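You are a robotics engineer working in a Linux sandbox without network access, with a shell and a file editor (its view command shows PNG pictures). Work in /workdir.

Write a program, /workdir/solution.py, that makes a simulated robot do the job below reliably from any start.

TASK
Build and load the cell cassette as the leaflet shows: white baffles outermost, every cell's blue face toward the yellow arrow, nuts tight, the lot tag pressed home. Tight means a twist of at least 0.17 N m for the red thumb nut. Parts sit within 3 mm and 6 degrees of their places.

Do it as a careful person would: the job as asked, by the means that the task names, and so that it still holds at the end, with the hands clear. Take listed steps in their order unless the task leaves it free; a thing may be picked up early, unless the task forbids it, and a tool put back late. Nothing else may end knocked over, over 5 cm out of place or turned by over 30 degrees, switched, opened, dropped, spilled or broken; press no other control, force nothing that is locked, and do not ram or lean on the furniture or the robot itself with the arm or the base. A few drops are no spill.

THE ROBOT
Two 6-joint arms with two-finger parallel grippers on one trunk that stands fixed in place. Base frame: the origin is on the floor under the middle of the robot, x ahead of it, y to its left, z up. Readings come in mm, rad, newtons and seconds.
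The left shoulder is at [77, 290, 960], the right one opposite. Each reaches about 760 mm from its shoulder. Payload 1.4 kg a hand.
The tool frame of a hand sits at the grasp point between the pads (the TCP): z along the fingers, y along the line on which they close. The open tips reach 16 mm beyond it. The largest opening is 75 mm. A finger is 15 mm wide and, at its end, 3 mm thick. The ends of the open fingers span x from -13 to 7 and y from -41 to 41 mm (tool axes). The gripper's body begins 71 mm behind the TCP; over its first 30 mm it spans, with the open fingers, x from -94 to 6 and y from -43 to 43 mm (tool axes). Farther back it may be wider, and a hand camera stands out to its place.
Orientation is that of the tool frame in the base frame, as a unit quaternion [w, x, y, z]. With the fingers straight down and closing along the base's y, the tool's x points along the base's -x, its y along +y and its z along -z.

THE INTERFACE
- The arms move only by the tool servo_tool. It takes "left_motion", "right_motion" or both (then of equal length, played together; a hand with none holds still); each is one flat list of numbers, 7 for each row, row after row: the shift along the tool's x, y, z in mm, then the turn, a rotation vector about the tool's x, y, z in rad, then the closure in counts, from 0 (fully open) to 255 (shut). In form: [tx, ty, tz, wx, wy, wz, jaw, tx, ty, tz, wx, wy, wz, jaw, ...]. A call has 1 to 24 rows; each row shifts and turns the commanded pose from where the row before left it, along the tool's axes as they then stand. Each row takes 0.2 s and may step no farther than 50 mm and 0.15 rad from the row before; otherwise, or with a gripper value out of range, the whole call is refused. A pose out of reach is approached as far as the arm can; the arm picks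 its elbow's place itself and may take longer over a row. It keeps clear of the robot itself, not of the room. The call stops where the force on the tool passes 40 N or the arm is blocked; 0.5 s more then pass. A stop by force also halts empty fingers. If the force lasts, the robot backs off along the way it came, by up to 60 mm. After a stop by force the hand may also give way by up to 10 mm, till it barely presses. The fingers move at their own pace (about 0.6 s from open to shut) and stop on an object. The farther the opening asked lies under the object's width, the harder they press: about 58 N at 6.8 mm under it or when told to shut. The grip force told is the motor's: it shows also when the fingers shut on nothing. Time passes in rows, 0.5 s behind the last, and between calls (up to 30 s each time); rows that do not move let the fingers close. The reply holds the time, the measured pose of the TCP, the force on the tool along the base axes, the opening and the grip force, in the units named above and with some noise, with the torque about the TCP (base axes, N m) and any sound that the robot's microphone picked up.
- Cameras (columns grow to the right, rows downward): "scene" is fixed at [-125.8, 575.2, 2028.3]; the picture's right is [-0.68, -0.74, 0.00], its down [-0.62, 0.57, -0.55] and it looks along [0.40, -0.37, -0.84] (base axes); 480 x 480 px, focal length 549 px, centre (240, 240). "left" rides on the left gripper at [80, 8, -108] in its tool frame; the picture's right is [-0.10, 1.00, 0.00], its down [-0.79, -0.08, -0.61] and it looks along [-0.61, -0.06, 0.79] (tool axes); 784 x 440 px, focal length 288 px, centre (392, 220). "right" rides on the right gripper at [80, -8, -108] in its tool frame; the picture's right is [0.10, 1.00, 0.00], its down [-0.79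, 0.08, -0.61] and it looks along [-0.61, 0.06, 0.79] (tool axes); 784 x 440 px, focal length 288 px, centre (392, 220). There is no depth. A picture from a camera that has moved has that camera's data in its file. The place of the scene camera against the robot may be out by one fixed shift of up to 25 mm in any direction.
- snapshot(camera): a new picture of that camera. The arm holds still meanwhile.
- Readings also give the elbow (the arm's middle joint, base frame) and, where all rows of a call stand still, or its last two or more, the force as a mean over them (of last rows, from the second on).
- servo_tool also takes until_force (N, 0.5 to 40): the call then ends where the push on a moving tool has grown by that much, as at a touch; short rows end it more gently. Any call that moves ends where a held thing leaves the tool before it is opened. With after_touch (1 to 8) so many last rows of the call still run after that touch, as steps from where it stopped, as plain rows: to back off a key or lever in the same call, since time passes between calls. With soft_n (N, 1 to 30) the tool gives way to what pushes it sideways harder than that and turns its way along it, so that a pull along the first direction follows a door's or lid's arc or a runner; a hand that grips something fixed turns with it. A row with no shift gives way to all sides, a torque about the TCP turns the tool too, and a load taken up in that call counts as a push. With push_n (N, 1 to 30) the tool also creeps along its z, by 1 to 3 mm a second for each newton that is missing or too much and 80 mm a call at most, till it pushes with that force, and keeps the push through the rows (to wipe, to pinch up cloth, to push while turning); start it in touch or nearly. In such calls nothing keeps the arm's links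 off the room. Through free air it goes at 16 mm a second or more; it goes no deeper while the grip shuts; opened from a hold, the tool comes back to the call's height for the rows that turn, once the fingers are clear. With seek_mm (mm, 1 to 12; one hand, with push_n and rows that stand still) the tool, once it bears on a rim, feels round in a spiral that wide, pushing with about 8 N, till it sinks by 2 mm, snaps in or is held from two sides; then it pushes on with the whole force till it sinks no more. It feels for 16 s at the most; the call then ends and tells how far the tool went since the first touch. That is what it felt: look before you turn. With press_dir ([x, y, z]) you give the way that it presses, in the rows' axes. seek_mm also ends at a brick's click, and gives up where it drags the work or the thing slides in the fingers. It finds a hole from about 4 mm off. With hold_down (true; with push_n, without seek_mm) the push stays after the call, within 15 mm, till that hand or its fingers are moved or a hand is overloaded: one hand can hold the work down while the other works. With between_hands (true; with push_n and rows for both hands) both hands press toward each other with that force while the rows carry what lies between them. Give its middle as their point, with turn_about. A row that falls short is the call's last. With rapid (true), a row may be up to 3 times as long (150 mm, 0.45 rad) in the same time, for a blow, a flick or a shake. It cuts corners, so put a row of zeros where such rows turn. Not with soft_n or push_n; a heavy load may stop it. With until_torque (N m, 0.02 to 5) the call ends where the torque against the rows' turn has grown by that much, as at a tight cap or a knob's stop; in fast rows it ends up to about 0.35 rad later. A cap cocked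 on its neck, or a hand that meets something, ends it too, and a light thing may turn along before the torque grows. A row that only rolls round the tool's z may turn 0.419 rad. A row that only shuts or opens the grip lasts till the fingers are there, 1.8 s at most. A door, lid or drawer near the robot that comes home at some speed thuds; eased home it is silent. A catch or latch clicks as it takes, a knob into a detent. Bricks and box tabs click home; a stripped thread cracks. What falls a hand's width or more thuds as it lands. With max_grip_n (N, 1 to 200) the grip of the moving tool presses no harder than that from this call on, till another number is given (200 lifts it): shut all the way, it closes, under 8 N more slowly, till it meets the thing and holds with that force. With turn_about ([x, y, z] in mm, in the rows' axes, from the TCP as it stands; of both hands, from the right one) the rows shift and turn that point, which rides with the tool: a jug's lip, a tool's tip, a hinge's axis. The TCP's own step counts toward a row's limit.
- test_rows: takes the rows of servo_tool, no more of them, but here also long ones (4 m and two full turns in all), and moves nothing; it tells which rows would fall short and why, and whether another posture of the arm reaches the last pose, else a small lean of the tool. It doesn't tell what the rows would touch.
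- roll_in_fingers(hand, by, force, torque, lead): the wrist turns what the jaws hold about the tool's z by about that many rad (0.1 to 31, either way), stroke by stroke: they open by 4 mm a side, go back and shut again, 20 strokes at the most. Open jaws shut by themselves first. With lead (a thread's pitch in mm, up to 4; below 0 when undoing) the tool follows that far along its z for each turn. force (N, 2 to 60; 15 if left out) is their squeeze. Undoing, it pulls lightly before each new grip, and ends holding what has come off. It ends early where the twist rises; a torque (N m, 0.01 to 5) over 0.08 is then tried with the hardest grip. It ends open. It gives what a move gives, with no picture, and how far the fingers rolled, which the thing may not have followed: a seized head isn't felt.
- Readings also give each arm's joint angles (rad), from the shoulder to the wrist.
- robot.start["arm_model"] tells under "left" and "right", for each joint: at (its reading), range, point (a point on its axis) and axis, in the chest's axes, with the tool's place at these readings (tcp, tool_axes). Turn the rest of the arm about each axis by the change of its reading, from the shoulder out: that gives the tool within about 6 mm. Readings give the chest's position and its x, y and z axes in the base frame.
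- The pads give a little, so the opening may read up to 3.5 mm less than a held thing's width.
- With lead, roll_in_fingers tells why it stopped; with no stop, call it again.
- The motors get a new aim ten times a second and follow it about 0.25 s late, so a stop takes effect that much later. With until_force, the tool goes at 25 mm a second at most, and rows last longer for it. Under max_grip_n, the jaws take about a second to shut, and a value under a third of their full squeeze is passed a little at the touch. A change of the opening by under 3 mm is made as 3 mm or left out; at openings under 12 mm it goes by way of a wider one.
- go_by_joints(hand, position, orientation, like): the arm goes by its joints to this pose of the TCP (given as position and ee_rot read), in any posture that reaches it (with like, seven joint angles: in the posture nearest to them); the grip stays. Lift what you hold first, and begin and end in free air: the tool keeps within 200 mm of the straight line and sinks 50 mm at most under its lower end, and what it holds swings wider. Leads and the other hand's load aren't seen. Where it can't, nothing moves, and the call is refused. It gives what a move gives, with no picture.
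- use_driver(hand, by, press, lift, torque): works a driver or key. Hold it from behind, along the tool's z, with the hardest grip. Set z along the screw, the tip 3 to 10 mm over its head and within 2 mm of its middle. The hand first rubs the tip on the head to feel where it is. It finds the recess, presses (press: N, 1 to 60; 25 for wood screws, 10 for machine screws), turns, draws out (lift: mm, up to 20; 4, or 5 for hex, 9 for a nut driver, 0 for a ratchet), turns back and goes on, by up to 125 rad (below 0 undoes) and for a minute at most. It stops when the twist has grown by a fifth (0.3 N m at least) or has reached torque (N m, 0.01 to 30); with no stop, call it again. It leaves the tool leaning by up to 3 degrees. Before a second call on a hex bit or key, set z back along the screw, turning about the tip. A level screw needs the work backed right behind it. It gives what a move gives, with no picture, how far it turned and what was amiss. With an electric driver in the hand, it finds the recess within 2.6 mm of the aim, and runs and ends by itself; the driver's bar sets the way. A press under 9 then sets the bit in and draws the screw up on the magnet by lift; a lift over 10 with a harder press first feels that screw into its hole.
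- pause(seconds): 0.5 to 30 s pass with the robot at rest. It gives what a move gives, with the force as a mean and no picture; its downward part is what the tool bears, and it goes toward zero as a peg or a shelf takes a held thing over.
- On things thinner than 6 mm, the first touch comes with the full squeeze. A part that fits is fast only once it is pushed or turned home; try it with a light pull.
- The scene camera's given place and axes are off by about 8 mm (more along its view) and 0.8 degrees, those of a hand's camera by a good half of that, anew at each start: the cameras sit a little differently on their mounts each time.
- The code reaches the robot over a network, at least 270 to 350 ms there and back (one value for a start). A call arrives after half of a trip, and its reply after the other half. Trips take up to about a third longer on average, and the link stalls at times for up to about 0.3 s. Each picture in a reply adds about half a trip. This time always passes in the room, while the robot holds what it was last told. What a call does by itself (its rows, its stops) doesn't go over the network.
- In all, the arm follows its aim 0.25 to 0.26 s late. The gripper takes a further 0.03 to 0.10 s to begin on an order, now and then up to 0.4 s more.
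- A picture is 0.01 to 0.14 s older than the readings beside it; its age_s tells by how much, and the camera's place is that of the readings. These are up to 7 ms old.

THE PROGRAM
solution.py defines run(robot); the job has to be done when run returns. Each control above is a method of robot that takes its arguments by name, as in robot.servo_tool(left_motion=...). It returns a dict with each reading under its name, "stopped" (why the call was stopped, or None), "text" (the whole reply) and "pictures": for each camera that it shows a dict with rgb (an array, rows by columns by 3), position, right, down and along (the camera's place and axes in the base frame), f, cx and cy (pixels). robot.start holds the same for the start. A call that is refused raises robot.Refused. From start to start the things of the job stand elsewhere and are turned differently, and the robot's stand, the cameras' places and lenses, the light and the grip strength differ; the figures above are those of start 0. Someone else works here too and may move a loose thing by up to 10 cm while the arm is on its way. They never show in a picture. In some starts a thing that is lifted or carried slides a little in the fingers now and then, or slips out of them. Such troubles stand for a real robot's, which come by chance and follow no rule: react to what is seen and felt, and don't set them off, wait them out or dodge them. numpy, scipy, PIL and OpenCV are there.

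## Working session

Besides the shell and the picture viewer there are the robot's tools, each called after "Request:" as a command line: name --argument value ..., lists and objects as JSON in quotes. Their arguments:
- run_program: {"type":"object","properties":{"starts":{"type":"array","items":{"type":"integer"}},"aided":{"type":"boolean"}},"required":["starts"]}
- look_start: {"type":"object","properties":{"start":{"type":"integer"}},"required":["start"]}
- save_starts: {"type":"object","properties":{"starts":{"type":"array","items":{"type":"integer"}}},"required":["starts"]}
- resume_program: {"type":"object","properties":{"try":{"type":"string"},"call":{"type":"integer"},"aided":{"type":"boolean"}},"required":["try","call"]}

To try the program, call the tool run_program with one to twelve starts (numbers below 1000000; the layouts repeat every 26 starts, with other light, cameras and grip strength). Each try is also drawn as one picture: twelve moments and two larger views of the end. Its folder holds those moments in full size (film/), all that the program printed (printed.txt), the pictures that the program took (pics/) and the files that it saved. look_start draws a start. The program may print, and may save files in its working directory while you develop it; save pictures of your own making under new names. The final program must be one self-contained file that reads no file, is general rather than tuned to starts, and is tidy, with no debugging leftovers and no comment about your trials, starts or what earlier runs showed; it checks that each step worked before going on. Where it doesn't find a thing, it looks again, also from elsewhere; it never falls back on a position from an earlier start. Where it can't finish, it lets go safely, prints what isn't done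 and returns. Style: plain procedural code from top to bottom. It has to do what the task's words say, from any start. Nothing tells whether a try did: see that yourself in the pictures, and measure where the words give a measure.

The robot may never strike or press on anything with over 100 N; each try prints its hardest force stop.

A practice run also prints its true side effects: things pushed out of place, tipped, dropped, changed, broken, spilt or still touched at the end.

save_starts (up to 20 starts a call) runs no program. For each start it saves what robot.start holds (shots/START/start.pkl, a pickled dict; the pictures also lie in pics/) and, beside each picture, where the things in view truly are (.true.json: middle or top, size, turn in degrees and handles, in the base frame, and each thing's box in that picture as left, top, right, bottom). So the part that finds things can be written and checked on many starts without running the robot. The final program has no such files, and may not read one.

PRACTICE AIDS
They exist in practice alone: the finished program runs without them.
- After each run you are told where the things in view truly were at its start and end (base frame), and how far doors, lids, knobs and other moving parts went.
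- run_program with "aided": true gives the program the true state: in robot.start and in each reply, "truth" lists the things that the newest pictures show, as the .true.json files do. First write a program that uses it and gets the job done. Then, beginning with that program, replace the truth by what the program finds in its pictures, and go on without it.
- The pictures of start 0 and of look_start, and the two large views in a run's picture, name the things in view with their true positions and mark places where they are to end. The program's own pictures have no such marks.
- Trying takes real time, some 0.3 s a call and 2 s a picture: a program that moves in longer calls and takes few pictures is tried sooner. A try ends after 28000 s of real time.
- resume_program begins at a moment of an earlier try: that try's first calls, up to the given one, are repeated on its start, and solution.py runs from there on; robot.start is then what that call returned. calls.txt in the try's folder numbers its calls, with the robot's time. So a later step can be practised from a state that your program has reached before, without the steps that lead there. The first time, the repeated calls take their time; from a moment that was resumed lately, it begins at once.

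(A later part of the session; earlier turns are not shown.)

```bash
cd /workdir && cat src/50_motion.py src/55_survey.py dev/hooks.py
```

```text
# ---------------------------------------------------------------- moving the arms

PLAY = np.array([5.5, 13, 6, 6, 8, 6]) / 1000
STIFFNESS = np.array([80, 80, 80, 10, 10, 10]) * 1000.0
aim, meant, taut, droop, closure, opening, held = {}, {}, {}, {}, {}, {}, {}


def read_pose(reply, hand):
    w, x, y, z = reply[hand + "_ee_rot"]
    return frame(Rotation.from_quat([x, y, z, w]).as_matrix(), reply[hand + "_position"])


def read(reply):
    state["reply"] = reply
    for hand in HANDS:
        set_joints(hand, backward(hand, read_pose(reply, hand)))
        opening[hand] = reply[hand + "_grip_width"]
        set_opening(hand, opening[hand])


def lose_aim(hand):
    """Takes the commanded pose to be where the hand is, as after a stop."""
    aim[hand], meant[hand] = forward(hand, joints[hand]), joints[hand]
    taut[hand], droop[hand] = np.zeros(6), np.zeros(6)


def stride(a, b):
    """The length of a step between two poses, a turn counting as an arc of 300 mm radius."""
    step = untwist(inverse(a) @ b)
    return max(norm(step[:3]), 300 * norm(step[3:]))


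def between(a, b, count):
    """Poses on the straight way from a to b, ending with b."""
    step = untwist(inverse(a) @ b)
    return [a @ twist(step * (k + 1) / count) for k in range(count)]


def send(robot, hand, poses, **options):
    """Plays commanded poses. Raises LookupError if the hand meets something or loses what it holds."""
    rows = []
    for goal in poses:
        for pose in between(aim[hand], goal, int(stride(aim[hand], goal) / 44) + 1):
            rows += untwist(inverse(aim[hand]) @ pose).tolist() + [closure[hand]]
            aim[hand] = pose
    for first in range(0, len(rows), 24 * 7):
        read(robot.servo_tool(**{hand + "_motion": rows[first:first + 24 * 7]}, **options))
        short = "out of reach" in state["reply"]["text"] and stride(aim[hand], forward(hand, joints[hand])) > 25
        if short or state["reply"]["stopped"]:
            lose_aim(hand)
            raise LookupError(state["reply"]["stopped"] or "out of reach")


def rest(robot, hand):
    send(robot, hand, [aim[hand]])


def densified(way, step=0.03):
    pieces = [np.linspace(a, b, int(abs(b - a).max() / step) + 2)[1:] for a, b in zip(way, way[1:])]
    return np.concatenate([way[:1]] + pieces)


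def led(hand, q):
    """The pose to command for these joints: each is led by its friction play, the way it moves."""
    moves = (q - meant[hand]) * taut[hand] > 0
    moves |= abs(q - meant[hand]) > 0.002
    taut[hand], meant[hand] = np.where(moves, np.sign(q - meant[hand]), taut[hand]), np.where(moves, q, meant[hand])
    return forward(hand, meant[hand] + taut[hand] * PLAY + droop[hand])


def follow(robot, hand, path, pace=26.0):
    """Moves a hand along a joint path, easing in and out, at most pace mm a row."""
    way = densified(np.array([meant[hand], *path]))
    tools = [forward(hand, q) for q in way]
    length = np.cumsum([0] + [stride(a, b) + 1e-9 for a, b in zip(tools, tools[1:])])
    progress = np.cumsum([0.4] + [1] * math.ceil(length[-1] / pace) + [0.4])
    rows = [np.interp(progress / progress[-1] * length[-1], length, column) for column in way.T]
    send(robot, hand, [led(hand, q) for q in np.transpose(rows)])


def straight(hand, start, end):
    """The joint path that takes the TCP along a straight line between two true poses."""
    return [joints_for(hand, pose) for pose in between(start, end, int(stride(start, end) / 10) + 1)]


def slide(robot, hand, pose, pace=10.0):
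    follow(robot, hand, straight(hand, true_tool(hand, meant[hand]) @ local[hand], pose), pace)


def learn_droop(hand, share=1.0):
    """What the joints miss in free air is made up for in the next move. Returns what is too large for that."""
    miss = untwist(inverse(forward(hand, joints[hand])) @ forward(hand, meant[hand]))
    miss[3:] -= miss[3:].clip(-0.002, 0.002) / 2
    wanted = droop[hand] + share * (backward(hand, forward(hand, joints[hand]) @ twist(miss)) - joints[hand])
    droop[hand] = wanted.clip(-0.025, 0.025)
    return wanted - droop[hand]


def arrive(robot, hand, pose, within=0.5, tries=4):
    """Comes to a pose from a short run-up above it, so that friction acts on each joint as before.

    This is repeated until the readings say that the TCP is there.
    """
    end = joints_for(hand, pose)
    run_up = end - joints_for(hand, shift(z=8) @ pose)
    run_up = np.where(run_up < 0, -1, 1) * abs(run_up).clip(0.012, 0.04)
    for _ in range(tries):
        back = [led(hand, q) for q in np.linspace(meant[hand], end - run_up, 3)[1:]]
        send(robot, hand, back + [led(hand, end - run_up * k) for k in (1, 0.7, 0.4, 0.15, 0, 0)])
        learn_droop(hand, 0.6)
        miss = untwist(inverse(world(hand)) @ pose)
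        note("arrive", hand, miss * (1, 1, 1, 1e3, 1e3, 1e3))
        if norm(miss[:3]) < within and norm(miss[3:]) < within / 150 + 0.003:
            return


def wind_up(hand, force, torque):
    """By how much the soft joints must be led for the TCP to exert this force and torque (N mm)."""
    tool = true_tool(hand, joints[hand])
    slopes = [untwist(inverse(tool) @ true_tool(hand, joints[hand] + e)) / 1e-4 for e in np.eye(6) * 1e-4]
    return slopes @ (np.array([force, torque]) @ tool[:3, :3]).ravel() / STIFFNESS


def bear(robot, hand, force=(0, 0, 0), torque=(0, 0, 0)):
    """Lets the hand exert a force and torque where it stands; with neither, it goes slack."""
    follow(robot, hand, [joints[hand] + wind_up(hand, force, torque)], 10)
    rest(robot, hand)


def counts(width):
    return float(np.clip(255 * (1 - width / 75), 0, 255))


def set_jaws(robot, hand, width, **options):
    closure[hand] = counts(width)
    send(robot, hand, [aim[hand]] * 2, **options)


# ---------------------------------------------------------------- keeping clear

CHEST = np.array([[(-200, -490, 775), (175, 490, 865)], [(-20, 225, 850), (140, 375, 1060)],
                  [(-20, -375, 850), (140, -225, 1060)]], float)


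def obstacle(pose, boxes):
    return inverse(pose), boxes, boxes.min((0, 1)) - 25, boxes.max((0, 1)) + 25


def obstacles(hand, ignored=()):
    """All that a hand must not run into: the things, the robot's chest and the leaflet."""
    room = [obstacle(world(name), shape[name]["boxes"]) for name in shape
            if hand not in lineage(name) and name not in ignored]
    feet = np.array(leaflet).reshape(-1, 2)
    for y in range(-450, 450, 30):
        x = feet[abs(feet[:, 1] - y - 15) < 15, 0]
        if len(x) > 20:
            room.append(obstacle(shift(np.median(x), y, TABLE) @ turn(Y, 0.2), np.array([[(0, -10, 0), (90, 40, 400)]])))
    return room + [obstacle(np.eye(4), CHEST)]


def hand_points(hand, width, parts):
    """Points on these parts of a hand at this opening, in the tool's frame."""
    set_opening(hand, width)
    points = [carry(inverse(world(hand)) @ world(name), shape[name]["skin"]) for name in parts]
    set_opening(hand, opening[hand])
    return np.concatenate(points)


def gap(points, room):
    """The least distance of the points from the table and the obstacles, up to 25 mm."""
    least = min(25.0, points[:, 2].min() - TABLE)
    mean = (points.min(0) + points.max(0)) / 2
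    radius = norm(points.max(0) - mean)
    for back, boxes, low, high in room:
        centre = carry(back, mean)
        if norm(centre - centre.clip(low, high)) < radius:
            near = carry(back, points)
            near = near[((near > low) & (near < high)).all(1), None]
            if len(near):
                least = min(least, norm(near - near.clip(boxes[:, 0], boxes[:, 1])).min())
    return least


def route(hand, end):
    """The shortest of some arched joint paths that keeps clear of the room, else the clearest."""
    start, room = joints[hand], obstacles(hand)
    points = hand_points(hand, opening[hand], family(hand))
    ends = [true_tool(hand, q) for q in (start, end)]
    gaps = [gap(carry(pose, points), room) for pose in ends]
    best = -np.inf, None
    for rise, fold in ((0, 0), (0.08, 0), (0.16, 0), (0.1, 0.4), (0.27, 0), (0.22, 0.4), (0.4, 0.2), (0.3, 0.8)):
        arch = np.array([0, -rise - fold * 0.55, fold, rise - fold * 0.45, 0, 0])
        way = [(q + arch).clip(np.minimum(LOWEST, q), np.maximum(HIGHEST, q)) for q in (start, end)] + [end]
        spare = 0.0
        for q in densified(np.array([start] + way), 0.05):
            pose = true_tool(hand, q)
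            needed = min([18.0] + [g - 2 + 0.2 * norm(pose[:3, 3] - e[:3, 3]) for g, e in zip(gaps, ends)])
            spare = min(spare, gap(carry(pose, points), room) - needed)
            if spare <= best[0]:
                break
        if spare > best[0]:
            best = spare, way
        if spare == 0:
            break
    if best[0] < 0:
        note("tight route", hand, best[0])
    return best[1]


def elbow_room(hand, q):
    """How far, seen from above, an arm at these joints stays from the other arm."""
    lines = []
    for arm, at in ((hand, q), (OTHER[hand], joints[OTHER[hand]])):
        wrist, *ends = carry(forward(arm, at), [(-44, 0, -166), (0, 0, 0), (70, 0, -110)])[:, :2]
        lines.append(np.r_[np.linspace((60, 300 * SIDE[arm]), wrist, 10), ends])
    return norm(lines[0][:, None] - lines[1]).min()


def mirrored(hand, x, y, z, azimuth, lean):
    return tool_at(x, y * SIDE[hand], z, azimuth * SIDE[hand] * DEG, lean * DEG)


def park(robot, hand):
    """Takes a hand out to its own side, unless it is there."""
    pose = mirrored(hand, 330, 460, 970, 0, 5)
    if stride(world(hand), pose) > 60:
        follow(robot, hand, route(hand, joints_for(hand, pose)))


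def travel(robot, hand, pose):
    """Takes a hand to a pose in free air; the other hand makes way. A large miss there is put down to the aim."""
    end = joints_for(hand, pose)
    if not leeway(end) > -0.06:
        raise LookupError("out of reach")
    if min(elbow_room(hand, q) for q in np.linspace(joints[hand], end, 8)) < 170:
        park(robot, OTHER[hand])
    follow(robot, hand, route(hand, end))
    aim[hand] = forward(hand, backward(hand, aim[hand]) - learn_droop(hand))


# ---------------------------------------------------------------- looking round

LOOKOUTS = [(270, 90, 980, -10, 5), (450, 180, 980, -5, 25), (300, 340, 990, 0, 5), (400, 480, 980, -10, 20)]


def picture(robot, hand):
    return make_view(hand, robot.snapshot(camera=hand)["pictures"][hand], opening[hand])


def near_lookout(hand, lookout, scatter):
    poses = [mirrored(hand, *lookout + d * scatter) for d in rng.uniform(-1, 1, (20, 5)) * (30, 70, 15, 25, 8)]
    return next((pose for pose in poses if leeway(joints_for(hand, pose)) > 0), mirrored(hand, *lookout))


def wake(robot):
    """Sets up both arms and finds each camera's mount from the fingers in its first picture."""
    for hand in HANDS:
        tool, first = read_pose(robot.start, hand), robot.start["pictures"][hand]
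        listed_shift[hand] = first["position"] - carry(tool, (80, 8 * SIDE[hand], -108))
        listed_mount[hand] = inverse(tool) @ camera_pose(hand, first)
        add_hand(hand)
    read(robot.start)
    for hand in HANDS:
        lose_aim(hand)
        closure[hand] = 0.0
        fit(make_view(hand, robot.start["pictures"][hand], opening[hand]), [hand + " finger a", hand + " finger b"])


def find_missing(view):
    take_in(view)
    for name in THINGS:
        if name not in shape and (name == "base" or "base" in shape):
            find(view, name)


def review(shots):
    """Fits the pictures once more, now that the errors of the arms are roughly known."""
    recentre()
    leaflet.clear()
    tally = np.zeros((9, 2, 2))
    for shot in shots:
        view = make_view(*shot)
        if any(take_in(view).values()):
            mark_leaflet(view)
            tally += count_blue(view)
        trace(view, "review")
    read(state["reply"])
    return sort_plates(tally)


def footprint(name, pose, margin=0.0):
    """The four corners of the patch of table that a thing covers, with all it holds, at one or many poses."""
    back = LYING.get(kind(name), np.eye(4)) @ inverse(world(name))
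    points = np.concatenate([carry(back @ world(part), box(*np.ravel([shape[part]["low"], shape[part]["high"]], "F")))
                             for part in family(name)])
    (x0, y0, _), (x1, y1, _) = points.min(0) - margin, points.max(0) + margin
    corners = np.array([(x0, y0, 0, 1), (x1, y0, 0, 1), (x1, y1, 0, 1), (x0, y1, 0, 1)])
    return np.swapaxes(pose @ inverse(LYING.get(kind(name), np.eye(4))) @ corners.T, -1, -2)[..., :2]


def survey(robot):
    """Looks over the table with both hands, and again from other places while something is missing.

    The patch that the things span is noted as safe table.
    """
    shots = []
    for attempt, hand in itertools.product(range(4), HANDS):
        park(robot, OTHER[hand])
        set_jaws(robot, hand, 0)
        for lookout in LOOKOUTS:
            travel(robot, hand, near_lookout(hand, lookout, attempt > 0))
            shots.append((hand, robot.snapshot(camera=hand)["pictures"][hand], opening[hand]))
            find_missing(make_view(*shots[-1]))
            if len(shots) >= 2 * len(LOOKOUTS) and all(name in shape for name in THINGS) and review(shots):
                corners = np.concatenate([footprint(name, world(name)) for name in THINGS])
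                state["table"], state["rack"] = (corners.min(0), corners.max(0)), world("rack")
                return
    raise RuntimeError("not found: " + (", ".join(name for name in THINGS if name not in shape) or "seven blue faces"))


# DEV
import pickle, time, os
_t0=time.time(); _last=[0]; CAP=2400; STEPCAP=330
_log=open('log.txt','w'); _n=[0]; _calls=[0]
np.set_printoptions(precision=2,suppress=True,linewidth=200)
def note(*a):
    print(_calls[0],state.get('reply',{}).get('time_s'),*[round(float(x),2) if isinstance(x,(float,np.floating)) else x for x in a],file=_log,flush=True)
_EXTRA=('mounted','astray','done','home')
_DICTS=('parent','local','place_in_state','arm_error','joints','seen_from','table_colour','listed_mount','listed_shift','aim','meant','taut','droop','closure','opening','held')
def _dump():
    g=globals(); d={k:dict(g[k]) for k in _DICTS}; d['shape']=list(shape); d['leaflet']=np.float32(leaflet)
    d['state']={k:(v if k!='reply' else {a:b for a,b in v.items() if a not in('pictures','arm_model')}) for k,v in state.items() if k!='view'}
    for k in _EXTRA: d[k]=g[k]
    return d
def _load(d):
    g=globals()
    if 'left body' not in shape:
        listed_mount.update(d['listed_mount'])
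        for h in HANDS: add_hand(h)
    for k in _DICTS: g[k].clear(); g[k].update(d.get(k,{h:np.zeros(3) for h in HANDS}))
    for n in list(shape):
        if n not in d['shape']: del shape[n]
    for n in d['shape']:
        if n not in shape: shape[n]=MODELS[kind(n)]
    leaflet[:]=list(d['leaflet']); state.clear(); state.update(d['state'])
    for k in g.get('_EXTRA',()):
        g[k].clear(); (g[k].extend if isinstance(g[k],list) else g[k].update)(d.get(k,()))
def checkpoint(label):
    note('CHECKPOINT',label,'wall',int(time.time()-_t0),'cpu',int(time.process_time())); _last[0]=state['reply']['time_s']; pickle.dump(_dump(),open(f'cp_{_calls[0]:04d}_{label.replace(" ","")}.pkl','wb'))
_mv=make_view
def make_view(hand,pic,width):
    import gzip
    d=_dump(); d['pic']={k:v for k,v in pic.items() if k!='rgb'}; d['args']=(hand,width); d['leaflet']=d['leaflet'][:0]
    if _calls[0] not in _n:
        with gzip.open(f'st_{_calls[0]:04d}_{hand}.gz','wb',1) as f: pickle.dump(d,f)
    _n.append(_calls[0])
    v=_mv(hand,pic,width); v['rgb']=pic['rgb']; v['call']=_calls[0]; return v
def trace(view,label=''):
    im=cv2.resize(view['rgb'],None,fx=2,fy=2,interpolation=cv2.INTER_CUBIC); im=(255*(im/max(1,np.percentile(view['rgb'],99.5))).clip(0,1)**.7).astype(np.uint8)
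    for i,n in enumerate(n for n in shape if n.split()[0] not in HANDS):
        uv=project(view,carry(inverse(world(view['hand']+' eye'))@world(n),visible(view,n)['at']))
        for u,v in uv: cv2.circle(im,(int(((u+.5)*2-.5)*16),int(((v+.5)*2-.5)*16)),14,[(255,0,0),(0,255,0),(255,0,255)][i%3],-1,cv2.LINE_AA,4)
    im=im[::-1,::-1,::-1].copy(); cv2.putText(im,f"{view['call']} {view['hand']} {label}",(8,30),0,1,(0,255,255),2)
    cv2.imwrite(f"ov_{view['call']:04d}.jpg",im,[cv2.IMWRITE_JPEG_QUALITY,85])
class _R:
    def __init__(s,r): s.r=r; s.start=r.start; s.Refused=r.Refused
    def __getattr__(s,k):
        def f(**kw):
            o=getattr(s.r,k)(**kw); _calls[0]+=1
            if o.get('time_s',0)>min(CAP,_last[0]+STEPCAP): raise SystemError('dev cap')
            if o.get('truth'): state['truth']=o['truth']
            extra=[l for l in o['text'].split('\n') if 'reach' in l or l and not l.startswith(('left','right','chest','time_s','truth','stops so far'))]
            if extra and k!='snapshot': note('TEXT',k,' | '.join(extra)[:400])
            return o
        return f
```

```bash
cd /workdir && cat src/60_plan.py
```

```text
# ---------------------------------------------------------------- choosing grasps and places

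TIP = np.array([(8.2, 0, 12.7), (-3, 0, 14.9), (-16.8, 0, -0.5)])
LEANS = (-30, -20, -10, 0, 10, 20, 30, 38, 45, 50)
ABOVE, STAND_OFF = shift(z=22), shift(z=-30)
SMALL = ["comb 1", "comb 2", "bar", "nut 1", "nut 2", "tag"]
STEPS = [["tag"], ["end plate 1", "end plate 2"], ["comb 1", "comb 2"], PLATES[7:], PLATES[:7], ["bar"], ["nut 1", "nut 2"]]
CASSETTE = np.array([[(-124, -84, 0), (124, 84, 77)], [(-128, -13, 0), (128, 13, 101)]], float)
mounted, home, done = {}, {}, set()


def grasp(x, y, floor, azimuth, lean):
    """The tool pose, in a thing's frame, whose pads are over (x, y) and reach down to the height floor."""
    tool = tool_at(0, 0, 0, azimuth * DEG, lean * DEG)
    return shift(*(x, y) - carry(tool, (0, 0, 8))[:2], floor - carry(tool, TIP)[:, 2].min()) @ tool


def grasps(spots, floor, azimuths, leans=LEANS):
    return [(grasp(x, y, floor, azimuth, lean), math.hypot(x, y) / 40 + (lean / 30) ** 2)
            for (x, y), azimuth, lean in itertools.product(spots, azimuths, leans)]


def tag_grasps():
    """Grasps of the lying tag's head that leave its stem free; the steep ones let the hand stand it up."""
    found = []
    for azimuth, lean in itertools.product((0, 180), (-41, -38, -20, 0, 20, 35, 44, 47, 50)):
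        tool = grasp(0, 0, 2.5, azimuth, lean)
        found.append((inverse(LYING["tag"]) @ shift(-7 - carry(tool, TIP)[:, 0].min()) @ tool, (lean / 30) ** 2))
    return found


def handling(width, lift, choices, entry=0.0, depth=0.0, tips=((0, 0, 0),), slack=(1.1, 1.1)):
    """How a kind of thing is handled.

    It is so wide in the grip and comes free after that lift. At the height entry over its seat its
    tips meet their openings, which they may miss by the slack along its x and y; it sinks freely
    to the height depth.
    """
    poses, costs = map(np.array, zip(*choices))
    return {"width": width, "jaws": width + 14, "lift": lift, "grasps": poses, "costs": costs, "entry": entry,
            "depth": depth, "tips": np.array(tips, float), "slack": np.array(slack)}


ALONG_PLATE, AT_STUDS = [(0, y) for y in range(-45, 46, 15)], [(-STUD, 0, 0), (STUD, 0, 0)]
PLATE_HANDLING = handling(3, 28, grasps(ALONG_PLATE, 49, (90, -90)), 58, 0, [(0, -64, 0), (0, 64, 0)], (2.0, 1.1))
HANDLING = {
    "cell": PLATE_HANDLING,
    "baffle": PLATE_HANDLING,
    "end plate": handling(12, 22, grasps(ALONG_PLATE, 47, (90, -90)), 91),
    "comb": handling(18, 22, grasps([(x, 0) for x in range(-77, 78, 22)], 3, (0, 180)), 22, 0, AT_STUDS, (1.2, 1.6)),
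    "bar": handling(22, 22, grasps([(x, 0) for x in range(-80, 81, 20)], 2.5, (0, 180)), 25, 0, AT_STUDS),
    "nut": handling(25, 22, grasps([(0, 0)], 3, range(0, 360, 15)), 15, 5.8),
    "tag": handling(16.6, 22, tag_grasps(), 10, 7.5, [(0, 0, -10)], (0.8, 0.8)),
}
MAKESHIFT = {"tag": [handling(24, 22, [(inverse(LYING["tag"]) @ pose, cost)
                                         for pose, cost in grasps([(-5, 0)], 2, (90, -90))])]}
TAG_PRESS = handling(16.6, 0, [(pose, abs(math.acos(-pose[2, 2]) - 0.2) * 8)
                               for pose, _ in grasps([(0, 0)], 5, range(0, 360, 15), (0, 11, 20, 28, 36))])


def seats(name):
    """The places on the base that are still open to a part, each with the turns that it may take there."""
    ends = {"tag": [shift(*TAG_HOLE, 16)], "bar": [shift(z=76)],
            "end plate": [shift(k * STUD, 0, 10) for k in (-1, 1)],
            "nut": [shift(k * STUD, 0, 86) for k in (-1, 1)],
            "comb": [turn(Z, a) @ shift(0, -66.5, 54) for a in (0, math.pi)],
            "baffle": [shift(k * PITCH, 0, 10) for k in (-4, 4)],
            "cell": [shift(k * PITCH, 0, 10) for k in range(-3, 4)]}[kind(name)]
    turns = {"tag": 24, "nut": 12, "comb": 1, "cell": 1}.get(kind(name), 2)
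    taken = [mounted[other][:3, 3] for other in done if kind(other) == kind(name)]
    return np.array([[pose @ turn(Z, 2 * math.pi * k / turns) for k in range(turns)] for pose in ends
                     if all(norm(pose[:3, 3] - at) > 10 for at in taken)])


def ease(hand, tools, rise=0.0):
    """The leeway of the joints at many tool poses, and this far above them."""
    return np.min([leeway(joints_for(hand, shift(z=z) @ tools)) for z in {0, rise}], 0)


def strain(spare):
    return 0.25 / (0.04 + np.clip(spare, 0, 0.4))


def room_for(hand, *ignored):
    """The obstacles that stay when the other hand has made way."""
    return obstacles(hand, family(OTHER[hand]) + list(ignored))


def has_room(hand, tool, width, room):
    """Whether the hand keeps clear of everything on its way down to this pose."""
    fingers = hand_points(hand, width, [hand + " finger a", hand + " finger b"])
    others = hand_points(hand, width, [hand + " carriage", hand + " body", hand + " camera"])
    return all(gap(carry(pose, fingers), room) > 1.8 and gap(carry(pose, others), room) > 7
               for pose in (tool, shift(z=11) @ tool, ABOVE @ tool @ STAND_OFF))


def lift(name, how):
    """How far a thing must rise to come free."""
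    return how["entry"] + 6 if parent[name] == "base" else how["lift"]


def open_grasps(name, how, built=False):
    """For each hand and each grasp of a thing where it is: the joints' leeway, or -1 if it is not open.

    With built, the hand must also keep clear of the finished cassette.
    """
    tools = world(name) @ how["grasps"]
    spare = {hand: np.full(len(tools), -1.0) for hand in HANDS}
    if parent[name] in HANDS:
        off = np.array([stride(tool, world(parent[name])) for tool in tools])
        spare[parent[name]][off <= min(off.min(), 80)] = 1
        return spare
    for hand in HANDS:
        room = room_for(hand) + [obstacle(world("base"), CASSETTE)] * built
        for k, s in enumerate(ease(hand, tools, lift(name, how))):
            if s > 0.02 and has_room(hand, tools[k], how["jaws"], room):
                spare[hand][k] = s
    return spare


def graspable(name, built=False):
    return any((spare > 0).any() for how in [HANDLING[kind(name)]] + MAKESHIFT.get(kind(name), [])
               for spare in open_grasps(name, how, built).values())


@contextlib.contextmanager
def supposing(name, pose, gone=()):
    """For planning: lets a thing lie at this pose on the table for a while, and others be out of the way."""
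    before = dict(parent), dict(local)
    parent[name], local[name] = None, pose
    local.update({other: shift(5000) for other in gone})
    try:
        yield
    finally:
        parent.update(before[0])
        local.update(before[1])


def plan(name, how, start, goals, rise, along=None):
    """The best way to take a thing, by the grasps open at the start, to one of many poses from that far above.

    Another thing may move along with it. Returns the cost, the hand, the grasp and the goal's index, or None.
    """
    options = []
    for hand in HANDS:
        usable = np.flatnonzero(start[hand] > 0.02)
        spare = np.minimum(start[hand][usable], ease(hand, goals[:, None] @ how["grasps"][usable], rise))
        cost = how["costs"][usable] + strain(spare)
        options += [(cost[i, j], hand, usable[j], i) for i, j in np.argwhere(spare > 0.02)]
    rooms = {hand: room_for(hand, *family(along or name)) for hand in HANDS}
    for cost, hand, j, i in sorted(options)[:400]:
        if has_room(hand, goals[i] @ how["grasps"][j], how["jaws"], rooms[hand]):
            return cost, hand, how["grasps"][j], i
    return None


def plan_mounting(name, start, places):
    how = HANDLING[kind(name)]
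    return plan(name, how, start, world("base") @ shift(z=how["depth"]) @ places, how["entry"] + 6 - how["depth"])


def stroke_holds(hand, nut, lean):
    """Grasps all round a nut in clockwise order, five degrees apart, centred on the way from the shoulder."""
    facing = np.arctan2(nut[..., 1, 3] - 300 * SIDE[hand], nut[..., 0, 3] - 60) - np.arctan2(nut[..., 1, 0], nut[..., 0, 0])
    return level_poses(0, 0, facing[..., None] + np.arange(100, -101, -5) * DEG, 0) @ grasp(0, 0, 3, 0, lean)


def best_stroke(nut):
    """The hand and its grasps, in clockwise order, that turn a nut at this pose the farthest."""
    best = -np.inf, None, None
    for hand, lean in itertools.product(HANDS, (0, 10, 20, 30, 38)):
        holds, room = stroke_holds(hand, nut, lean), room_for(hand, "nut 1", "nut 2")
        free = np.array([spare > 0.06 and has_room(hand, nut @ hold, HANDLING["nut"]["jaws"], room)
                         for spare, hold in zip(ease(hand, nut @ holds, 15), holds)])
        for run in np.split(np.arange(len(free)), np.flatnonzero(~free)):
            run = run[free[run]]
            run = run[max(0, len(run) - 29) // 2:][:29]
            if len(run) > 12 and len(run) - lean / 2 > best[0]:
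                best = len(run) - lean / 2, hand, holds[run]
    return best[1:]


def viewpoints(point, distance):
    """Hands and free tool poses that point at a spot from about this far, the handiest first."""
    options = []
    for hand, azimuth, lean, extra in itertools.product(HANDS, range(-60, 61, 30), (0, 15, 30, 45), (0, 50, 100)):
        tool = tool_at(*point, azimuth * DEG, lean * DEG) @ shift(z=-distance - extra)
        spare = ease(hand, tool)
        if spare > 0.03:
            options.append((lean / 30 + extra / 25 + abs(azimuth) / 200 + 0.05 / spare, hand, tool))
    for _, hand, tool in sorted(options, key=lambda option: option[0]):
        if gap(carry(tool, hand_points(hand, opening[hand], family(hand))), room_for(hand)) > 20:
            yield hand, tool


def middle(name):
    return carry(world(name), (shape[name]["low"] + shape[name]["high"]) / 2)


def side_view(hand, name):
    """A free pose, best the present one, from which a hand's camera sees what the other hand works on from the side."""
    options = [world(hand)]
    for bearing, distance, z, aside, lean in itertools.product(
            (50, 70, 90, 110, 135), (110, 160, 220, 290), (120, 165, 210), (140, 180, 220), (10, 30, 50)):
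        a = SIDE[hand] * bearing * DEG
        options.append(tool_at(*middle(name)[:2] + distance * np.array([math.cos(a), math.sin(a)]), TABLE + z,
                               a + aside * DEG, lean * DEG))
    options = np.array(options)
    eyes = options @ local[hand + " eye"]
    sight = middle(name) - eyes[:, :3, 3]
    cost = norm(sight) / (0.3 + abs(sight @ world(OTHER[hand])[:3, 1]) / norm(sight))
    cost[0] *= 0.65
    room, before, points = obstacles(hand), joints[hand], hand_points(hand, opening[hand], family(hand))
    for k in np.argsort(cost):
        q = joints_for(hand, options[k])
        if leeway(q) > 0.05 and elbow_room(hand, q) > 190 and gap(carry(options[k], points), room) > 20:
            set_joints(hand, q)
            edges = exposed(name, eyes[k, :3, 3], set(shape) - set(family(hand)))["at"]
            rays = carry(inverse(eyes[k]) @ world(name), edges[unhidden(name, edges, eyes[k, :3, 3], family(hand))])
            set_joints(hand, before)
            if (abs(rays[:, :2]) < rays[:, 2:] * (1.15, 0.65)).all(1).sum() > max(12, 0.8 * len(edges)):
                return options[k]
    return None


def level_poses(x, y, yaw, z=TABLE):
    """Many poses that stand level."""
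    x, y, yaw = np.broadcast_arrays(x, y, yaw)
    poses = np.zeros(x.shape + (4, 4)) + shift(z=z)
    poses[..., 0, 3], poses[..., 1, 3] = x, y
    poses[..., 0, 0] = poses[..., 1, 1] = np.cos(yaw)
    poses[..., 1, 0], poses[..., 0, 1] = np.sin(yaw), -np.sin(yaw)
    return poses


def apart(a, b):
    """The gap between rectangles given by their corners; below zero where they overlap."""
    a, b = np.broadcast_arrays(a, b)
    axes = np.concatenate([np.diff(a[..., :3, :], axis=-2), np.diff(b[..., :3, :], axis=-2)], -2)
    axes = np.swapaxes(axes / norm(axes)[..., None], -1, -2)
    a, b = a @ axes, b @ axes
    return np.maximum(a.min(-2) - b.max(-2), b.min(-2) - a.max(-2)).max(-1)


def lying_about(but):
    return [name for name in shape if parent[name] is None and name != but]


def on_safe_table(patches, margin=0.0):
    low, high = state["table"]
    return ((patches > low - margin) & (patches < high + margin)).all((-1, -2))


def free_spots(name, avoid=()):
    """Poses in which a thing could lie on the table clear of all others and of these patches, with that gap."""
    low, high = state["table"]
    poses = level_poses(*rng.uniform((*low, -math.pi), (min(high[0], 600), high[1], math.pi), (30000, 3)).T)
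    poses = poses @ LYING.get(kind(name), np.eye(4))
    poses = poses[on_safe_table(footprint(name, poses))]
    patches, clear = footprint(name, poses), np.full(len(poses), 50.0)
    for patch in [footprint(other, world(other)) for other in lying_about(name)] + list(avoid):
        clear = np.minimum(clear, apart(patches, patch))
    keep = np.flatnonzero(clear > 16)[:900]
    return poses[keep], clear[keep]


def plan_stopover(name, how, avoid=(), onward=True):
    """A way to a spot on the table, clear of these patches, from which a part can be taken anew to its seat.

    Without onward, it need only be graspable there. Returns the hand, the grasp and the spot, or None.
    """
    usual, places = HANDLING[kind(name)], seats(name).reshape(-1, 4, 4)
    start = open_grasps(name, how)
    spots, clear = free_spots(name, avoid)
    goals = world("base") @ shift(z=usual["depth"]) @ places[:, None] @ usual["grasps"]
    end = {hand: ease(hand, goals, usual["entry"] + 6 - usual["depth"]).max(0) for hand in HANDS}
    cost = 20 / clear
    for leg, grip_by, missing in ((start, how, np.inf), (end, usual, np.inf if onward else 12)):
        spare = np.array([np.minimum(leg[hand], ease(hand, spots[:, None] @ grip_by["grasps"], 22)) for hand in HANDS])
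        cost = cost + np.where(spare > 0.03, grip_by["costs"] + strain(spare), missing).min((0, 2))
    for k in np.argsort(cost)[:min(30, np.isfinite(cost).sum())]:
        way = plan(name, how, start, spots[[k]], 22)
        if way:
            with supposing(name, spots[k]):
                again = open_grasps(name, usual, name != "tag")
                if plan_mounting(name, again, places) if onward else max(map(max, again.values())) > 0:
                    return way[1], way[2], spots[k]
    return None


def plan_press():
    return plan("tag", TAG_PRESS, open_grasps("tag", TAG_PRESS), world("tag")[None], 0)


def choose(names):
    """The part to mount next, with its hand, grasp and seat, so that the others keep good ways too."""
    places, ways = seats(names[0]), []
    for name in names:
        start = open_grasps(name, HANDLING[kind(name)])
        ways.append([plan_mounting(name, start, turns) for turns in places])
    cost = np.array([[way[0] if way else 1000 for way in row] for row in ways])
    i, j = min(zip(*linear_sum_assignment(cost)), key=lambda pair: cost[pair])
    return ways[i][j] and (names[i], *ways[i][j][1:3], places[j][ways[i][j][3]])
```

```bash
cd /workdir && cat src/70_skills.py
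```

```text
# ---------------------------------------------------------------- taking and placing

astray = set()


def root(name):
    return lineage(name)[-1]


def look(robot, hand, *parts, again=False):
    """Takes a picture and brings all that shows in it up to date, these parts with special care.

    Things may have shifted a little, unless this is another look at the same moment. A thing that
    is not where it was is sought nearby. Returns for each thing whether it was seen.
    """
    view = state["view"] = picture(robot, hand)
    for name in () if again else lying_about(None):
        loosen_on_table(name, 0.6, 0.3)
        for part in with_contents(name)[1:]:
            loosen(part, spread((0.1, 0.1, 0), 0.05))
    seen = take_in(view)
    for name in lying_about(None):
        if name in astray or (seen[name] is False and (name in map(root, parts) or in_plain_view(view, name))):
            seen[name] = find(view, name, np.inf if name in astray else 130)
            note("SOUGHT", name, seen[name])
        if seen[name]:
            astray.discard(name)
    seen.update({name: confirm(view, name) for name in {*held.values(), *parts} - set(seen)})
    trace(view, "look")
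    return seen


def look_from_side(robot, hand, name):
    """Lets the other hand look at what this one works on, since a camera hardly sees shifts along its line of sight."""
    pose = side_view(OTHER[hand], name)
    if pose is None:
        note("NO SIDE VIEW")
        return None
    if stride(world(OTHER[hand]), pose) > 1:
        travel(robot, OTHER[hand], pose)
    before = inverse(world("base")) @ world(name)
    seen = look(robot, OTHER[hand], name, again=True)[name]
    note("side view", name, seen, norm(middle(name) - world(OTHER[hand] + " eye")[:3, 3]), offset(name, world("base") @ before) * (1, 1, 1, 57, 57, 57))
    return seen


def in_plain_view(view, name):
    eye = world(view["hand"] + " eye")[:3, 3]
    whole = len(exposed(name, eye, [name])["at"])
    return len(visible(view, name)["at"]) > 0.6 * whole and norm(eye - world(name)[:3, 3]) < 330


def examine(robot, name):
    """Takes a close look at a thing on the table and works out afresh which way it points."""
    astray.add(name)
    inspect(robot, name)


def inspect(robot, name, distance=60, tries=3):
    """Looks at a thing from up to so many different sides. Returns whether it was seen."""
    used = []
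    for hand, tool in viewpoints(middle(name), distance + shape[name]["high"][2] / 2):
        if len(used) < tries and all(stride(tool, other) > 200 for other in used):
            used.append(tool)
            travel(robot, hand, tool)
            if look(robot, hand, name)[name]:
                return True
    return False


def expect(name, pose, seen):
    """Raises LookupError unless a thing, if it shows, is about at this pose."""
    if seen is False:
        astray.add(root(name))
    if seen is False or stride(pose, world(name)) > 45:
        raise LookupError(name + " is not where it was")


def offset(name, pose):
    """The twist from a pose to where a thing is, in the pose's axes."""
    return untwist(inverse(pose) @ world(name))


def back_off(robot, hand):
    tool = world(hand)
    follow(robot, hand, straight(hand, tool, ABOVE @ tool) + straight(hand, ABOVE @ tool, ABOVE @ tool @ STAND_OFF), 14)


def grip(robot, hand, name, hold, how):
    """Shuts the hand on a thing. Raises LookupError if it has moved or the opening comes out wrong."""
    planned = world(name)

    def aim_anew():
        expect(name, planned, look(robot, hand, name)[name])
        return world(name) @ hold

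    closure[hand] = counts(how["jaws"])
    travel(robot, hand, ABOVE @ planned @ hold @ STAND_OFF)
    tool = aim_anew()
    slide(robot, hand, shift(z=8) @ ABOVE @ tool, 14)
    arrive(robot, hand, ABOVE @ tool, 2.0, 2)
    tool = aim_anew()
    for _ in range(3):
        slide(robot, hand, tool, 7)
        note("at grasp", name, offset(hand, tool) * (1, 1, 1, 57, 57, 57))
        if norm(offset(hand, tool)[:3]) < 3:
            break
        learn_droop(hand, 0.6)
    if norm(offset(hand, tool)[:3]) < 6:
        set_jaws(robot, hand, 0, max_grip_n=200)
        note("shut", opening[hand])
    if is_empty(hand) or not -2.5 < opening[hand] - how["width"] < 2:
        set_jaws(robot, hand, how["jaws"])
        back_off(robot, hand)
        raise LookupError("no grip on " + name)


def pick(robot, hand, name, hold, how):
    grip(robot, hand, name, hold, how)
    slip, rise = untwist(inverse(world(hand)) @ world(name) @ hold) * (1, 0, 1, 0, 1, 0), lift(name, how)
    if parent[name] in CONTENTS:
        home[name] = parent[name], local[name]
    put(name, hand, twist(slip) @ inverse(hold), IN_GRIP, world(hand))
    held[hand] = name
    slide(robot, hand, shift(z=rise) @ world(hand), 7)
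    check_hold(robot, hand)
    note("in hand", untwist(local[name] @ hold) * (1, 1, 1, 57, 57, 57))


def is_empty(hand):
    return opening[hand] < 1.2


def check_hold(robot, hand, *goals):
    """Looks at what a hand holds. Raises LookupError if it is lost, or if where it should go has moved."""
    if is_empty(hand):
        raise LookupError(held[hand] + " has slipped out")
    before = [world(name) for name in goals]
    seen = look(robot, hand, *goals)
    note("POOR HOLD", held[hand]) if not seen[held[hand]] else 0
    for name, pose in zip(goals, before):
        expect(name, pose, seen[name])


def release(robot, hand, holder, pose):
    """Opens the hand on a thing that should now have this pose in that holder. Returns whether it is seen."""
    name = held.pop(hand)
    bear(robot, hand)
    set_jaws(robot, hand, opening[hand] + 15)
    put(name, holder, pose, spread(1.0, 0.7) * (holder is not None))
    if holder is None:
        loosen_on_table(name, 4, 4)
    back_off(robot, hand)
    return look(robot, hand, name)[name] or inspect(robot, name)


def set_down(robot, hand, spot):
    name = held[hand]
    travel(robot, hand, ABOVE @ spot @ inverse(local[name]))
    check_hold(robot, hand)
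    arrive(robot, hand, shift(z=10) @ spot @ inverse(local[name]), 1.5, 2)
    slide(robot, hand, shift(z=-3) @ spot @ inverse(local[name]), 4)
    rest(robot, hand)
    if not release(robot, hand, None, spot):
        astray.add(name)


def misses(name, seat):
    """How far each tip of a thing is from its place in a seat on the base, in the seat's axes."""
    tips = HANDLING[kind(name)]["tips"]
    return carry(inverse(world("base") @ seat) @ world(name), tips) - tips


def height(name, seat):
    return misses(name, seat)[:, 2].max()


def over(name, seat, z):
    """The tool pose that holds a thing this high over its seat."""
    return world("base") @ shift(z=z) @ seat @ inverse(local[name])


def line_up(robot, hand, name, seat):
    """Brings the held thing just over its seat. Returns whether it is seen to be near enough."""
    how = HANDLING[kind(name)]
    for allowed in (1.1, 1.4, 2.5):
        arrive(robot, hand, over(name, seat, how["entry"] + 3.5), how["slack"].min(), 3)
        check_hold(robot, hand)
        note("hover", name, misses(name, seat).ravel())
        if norm(misses(name, seat)[:, :2] / how["slack"]).max() < allowed:
            return True
    return False


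def jiggle(robot, hand, name, seat, size):
    """Sways a thing that has caught round its seat, under a light push."""
    t, level = np.linspace(0, 2 * math.pi, 60), height(name, seat) - 3.5
    sway = np.c_[np.sin(2 * t), np.sin(3 * t), np.sin(5 * t) / 200] * size
    poses = [over(name, seat @ shift(x, y) @ turn(Z, yaw), level) for x, y, yaw in sway]
    follow(robot, hand, joints_for(hand, np.array(poses)), 5)
    note("jiggled", name, misses(name, seat).ravel())


def lower(robot, hand, name, seat):
    """Lets the held thing down into its seat step by step, jiggling it where it catches. Returns whether it is down."""
    how, sizes = HANDLING[kind(name)], [5.0, 3.5, 2.5]
    while True:
        goal = max(height(name, seat) - 11, how["depth"] - 4)
        slide(robot, hand, over(name, seat, goal), 5)
        if goal < how["depth"] or height(name, seat) > goal + 5:
            rest(robot, hand)
            check_hold(robot, hand)
            if name == "tag":
                look_from_side(robot, hand, name)
            note("down", name, misses(name, seat).ravel(), state["reply"][hand + "_ft_force"])
            if height(name, seat) < how["depth"] + min(2.5, (how["entry"] - how["depth"]) / 2):
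                return True
            if height(name, seat) > goal + 4:
                if not sizes:
                    return False
                jiggle(robot, hand, name, seat, sizes.pop())


def push_in(robot, hand, name, seat):
    """Pushes the held tag into its fit far enough for it to stand."""
    for forces in ((8, 16), (16, 22), (20, 26)):
        for force in forces + (3,):
            bear(robot, hand, (0, 0, -force))
        loosen(name, IN_GRIP, world(hand))
        loosen(hand, spread(1.5, 0.3))
        check_hold(robot, hand)
        look_from_side(robot, hand, name)
        note("pushed", forces, misses(name, seat).ravel())
        if norm(misses(name, seat)[0, :2]) > 3:
            return False
        if height(name, seat) < 5:
            return True
    return height(name, seat) < HANDLING["tag"]["depth"] + 0.8


def insert(robot, hand, name, seat):
    """Puts the held part into its seat. Returns whether it went in; if not, it is still held."""
    clear = HANDLING[kind(name)]["entry"] + 14
    travel(robot, hand, over(name, seat, clear))
    for _ in range(4):
        loosen(name, 0.6 * IN_GRIP, world(hand))
        check_hold(robot, hand, "base")
        look_from_side(robot, hand, name)
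        if line_up(robot, hand, name, seat) and lower(robot, hand, name, seat) \
                and (name != "tag" or push_in(robot, hand, name, seat)):
            return True
        slide(robot, hand, shift(z=clear - height(name, seat)) @ world(hand))
    return False


def stray_yellow():
    """How many yellow pixels round the tag's hole in the last picture the standing tag does not explain."""
    view = state["view"]
    yellow = (view["maps"][8 + COLOURS.index("yellow")] == 0) & ~taken_pixels(view, set(shape) - {"tag"})
    spots = carry(inverse(world("base")), table_points(view, np.argwhere(yellow)[:, ::-1], TABLE + 16))
    note("stray", (norm(spots[:, :2] - TAG_HOLE) < 35).sum())
    return (norm(spots[:, :2] - TAG_HOLE) < 35).sum()


def in_seat(name, seat):
    miss, upright = misses(name, seat), (inverse(seat) @ local[name])[2, 2] > math.cos(5 * DEG)
    note("IN SEAT", name, miss.ravel(), upright)
    highest = HANDLING[kind(name)]["depth"] + 2.5
    return upright and abs(miss[:, :2]).max() < 2.3 and -5 < height(name, seat) < highest \
        and (name != "tag" or stray_yellow() < 20)


def press_home(robot):
    """Takes the standing tag from above and presses it down until it is seen to be home."""
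    for force in (28, 33, 35):
        way = plan_press()
        if way is None:
            return False
        hand = way[1]
        grip(robot, hand, "tag", way[2], TAG_PRESS)
        for share in (0.4, 0.75, 1, 1, 0.4, 0):
            bear(robot, hand, (0, 0, -force * share))
            note("press", force * share, offset(hand, world("tag") @ way[2])[:3], state["reply"][hand + "_ft_force"])
        set_jaws(robot, hand, TAG_PRESS["jaws"])
        put("tag", "base", shift(z=1) @ mounted["tag"], spread((0.25, 0.25, 3), 0.5))
        back_off(robot, hand)
        seen = look(robot, hand, "tag")["tag"] or inspect(robot, "tag")
        look_from_side(robot, hand, "tag")
        note("PRESSED", seen, misses("tag", mounted["tag"]))
        if seen and height("tag", mounted["tag"]) < 0.9 and in_seat("tag", mounted["tag"]):
            return True
    return False


def wrench(robot, hand):
    """Twists the gripped nut with a set torque for as long as it yields slowly. Returns whether it has stopped."""
    turned = []
    for _ in range(20):
        before = world(hand)
        bear(robot, hand, torque=(0, 0, -400))
        turned.append(heading(before @ inverse(world(hand))))
        note("wrench", turned[-1] * 1000, state["reply"][hand + "_moment"], state["reply"][hand + "_ft_force"])
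        if len(turned) > 2 and not 0.008 < sum(turned[-2:]) < 0.05:
            break
    twisting = state["reply"][hand + "_moment"][2]
    bear(robot, hand)
    return sum(turned[-2:]) <= 0.008 and twisting > 0.24


def tighten(robot, name, hand, holds):
    """Runs a nut down in strokes with a grip so light that it slips at the end, then twists it tight."""
    seat, jaws = mounted[name], HANDLING["nut"]["jaws"]

    def tools(z):
        return world("base") @ shift(z=height(name, seat) + z) @ seat @ holds

    park(robot, OTHER[hand])
    closure[hand] = counts(jaws)
    travel(robot, hand, ABOVE @ tools(0)[0])
    look(robot, hand, name)
    slide(robot, hand, tools(0)[0], 7)
    for _ in range(1800 // len(holds)):
        loosen(name, spread((0.05, 0.05, 0.5), 0.05))
        if look(robot, hand, name)["base"] is False or stride(world(hand), tools(0)[0]) > 25:
            break
        if norm(offset(hand, tools(0)[0])[:3]) > 1.5:
            arrive(robot, hand, tools(0)[0], 1.5, 2)
        if height(name, seat) < 0.9:
            set_jaws(robot, hand, 0, max_grip_n=45)
            tight = opening[hand] > 21 and wrench(robot, hand)
            set_jaws(robot, hand, jaws)
            if tight:
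                back_off(robot, hand)
                return True
        set_jaws(robot, hand, 0, max_grip_n=9)
        follow(robot, hand, joints_for(hand, tools(-2)), 40)
        note("stroke", height(name, seat), opening[hand], offset(hand, tools(0)[-1])[:3], state["reply"][hand + "_moment"][2])
        set_jaws(robot, hand, jaws)
        follow(robot, hand, joints_for(hand, tools(0)[::-1]), 40)
        learn_droop(hand, 0.5)
    back_off(robot, hand)
    return False
```

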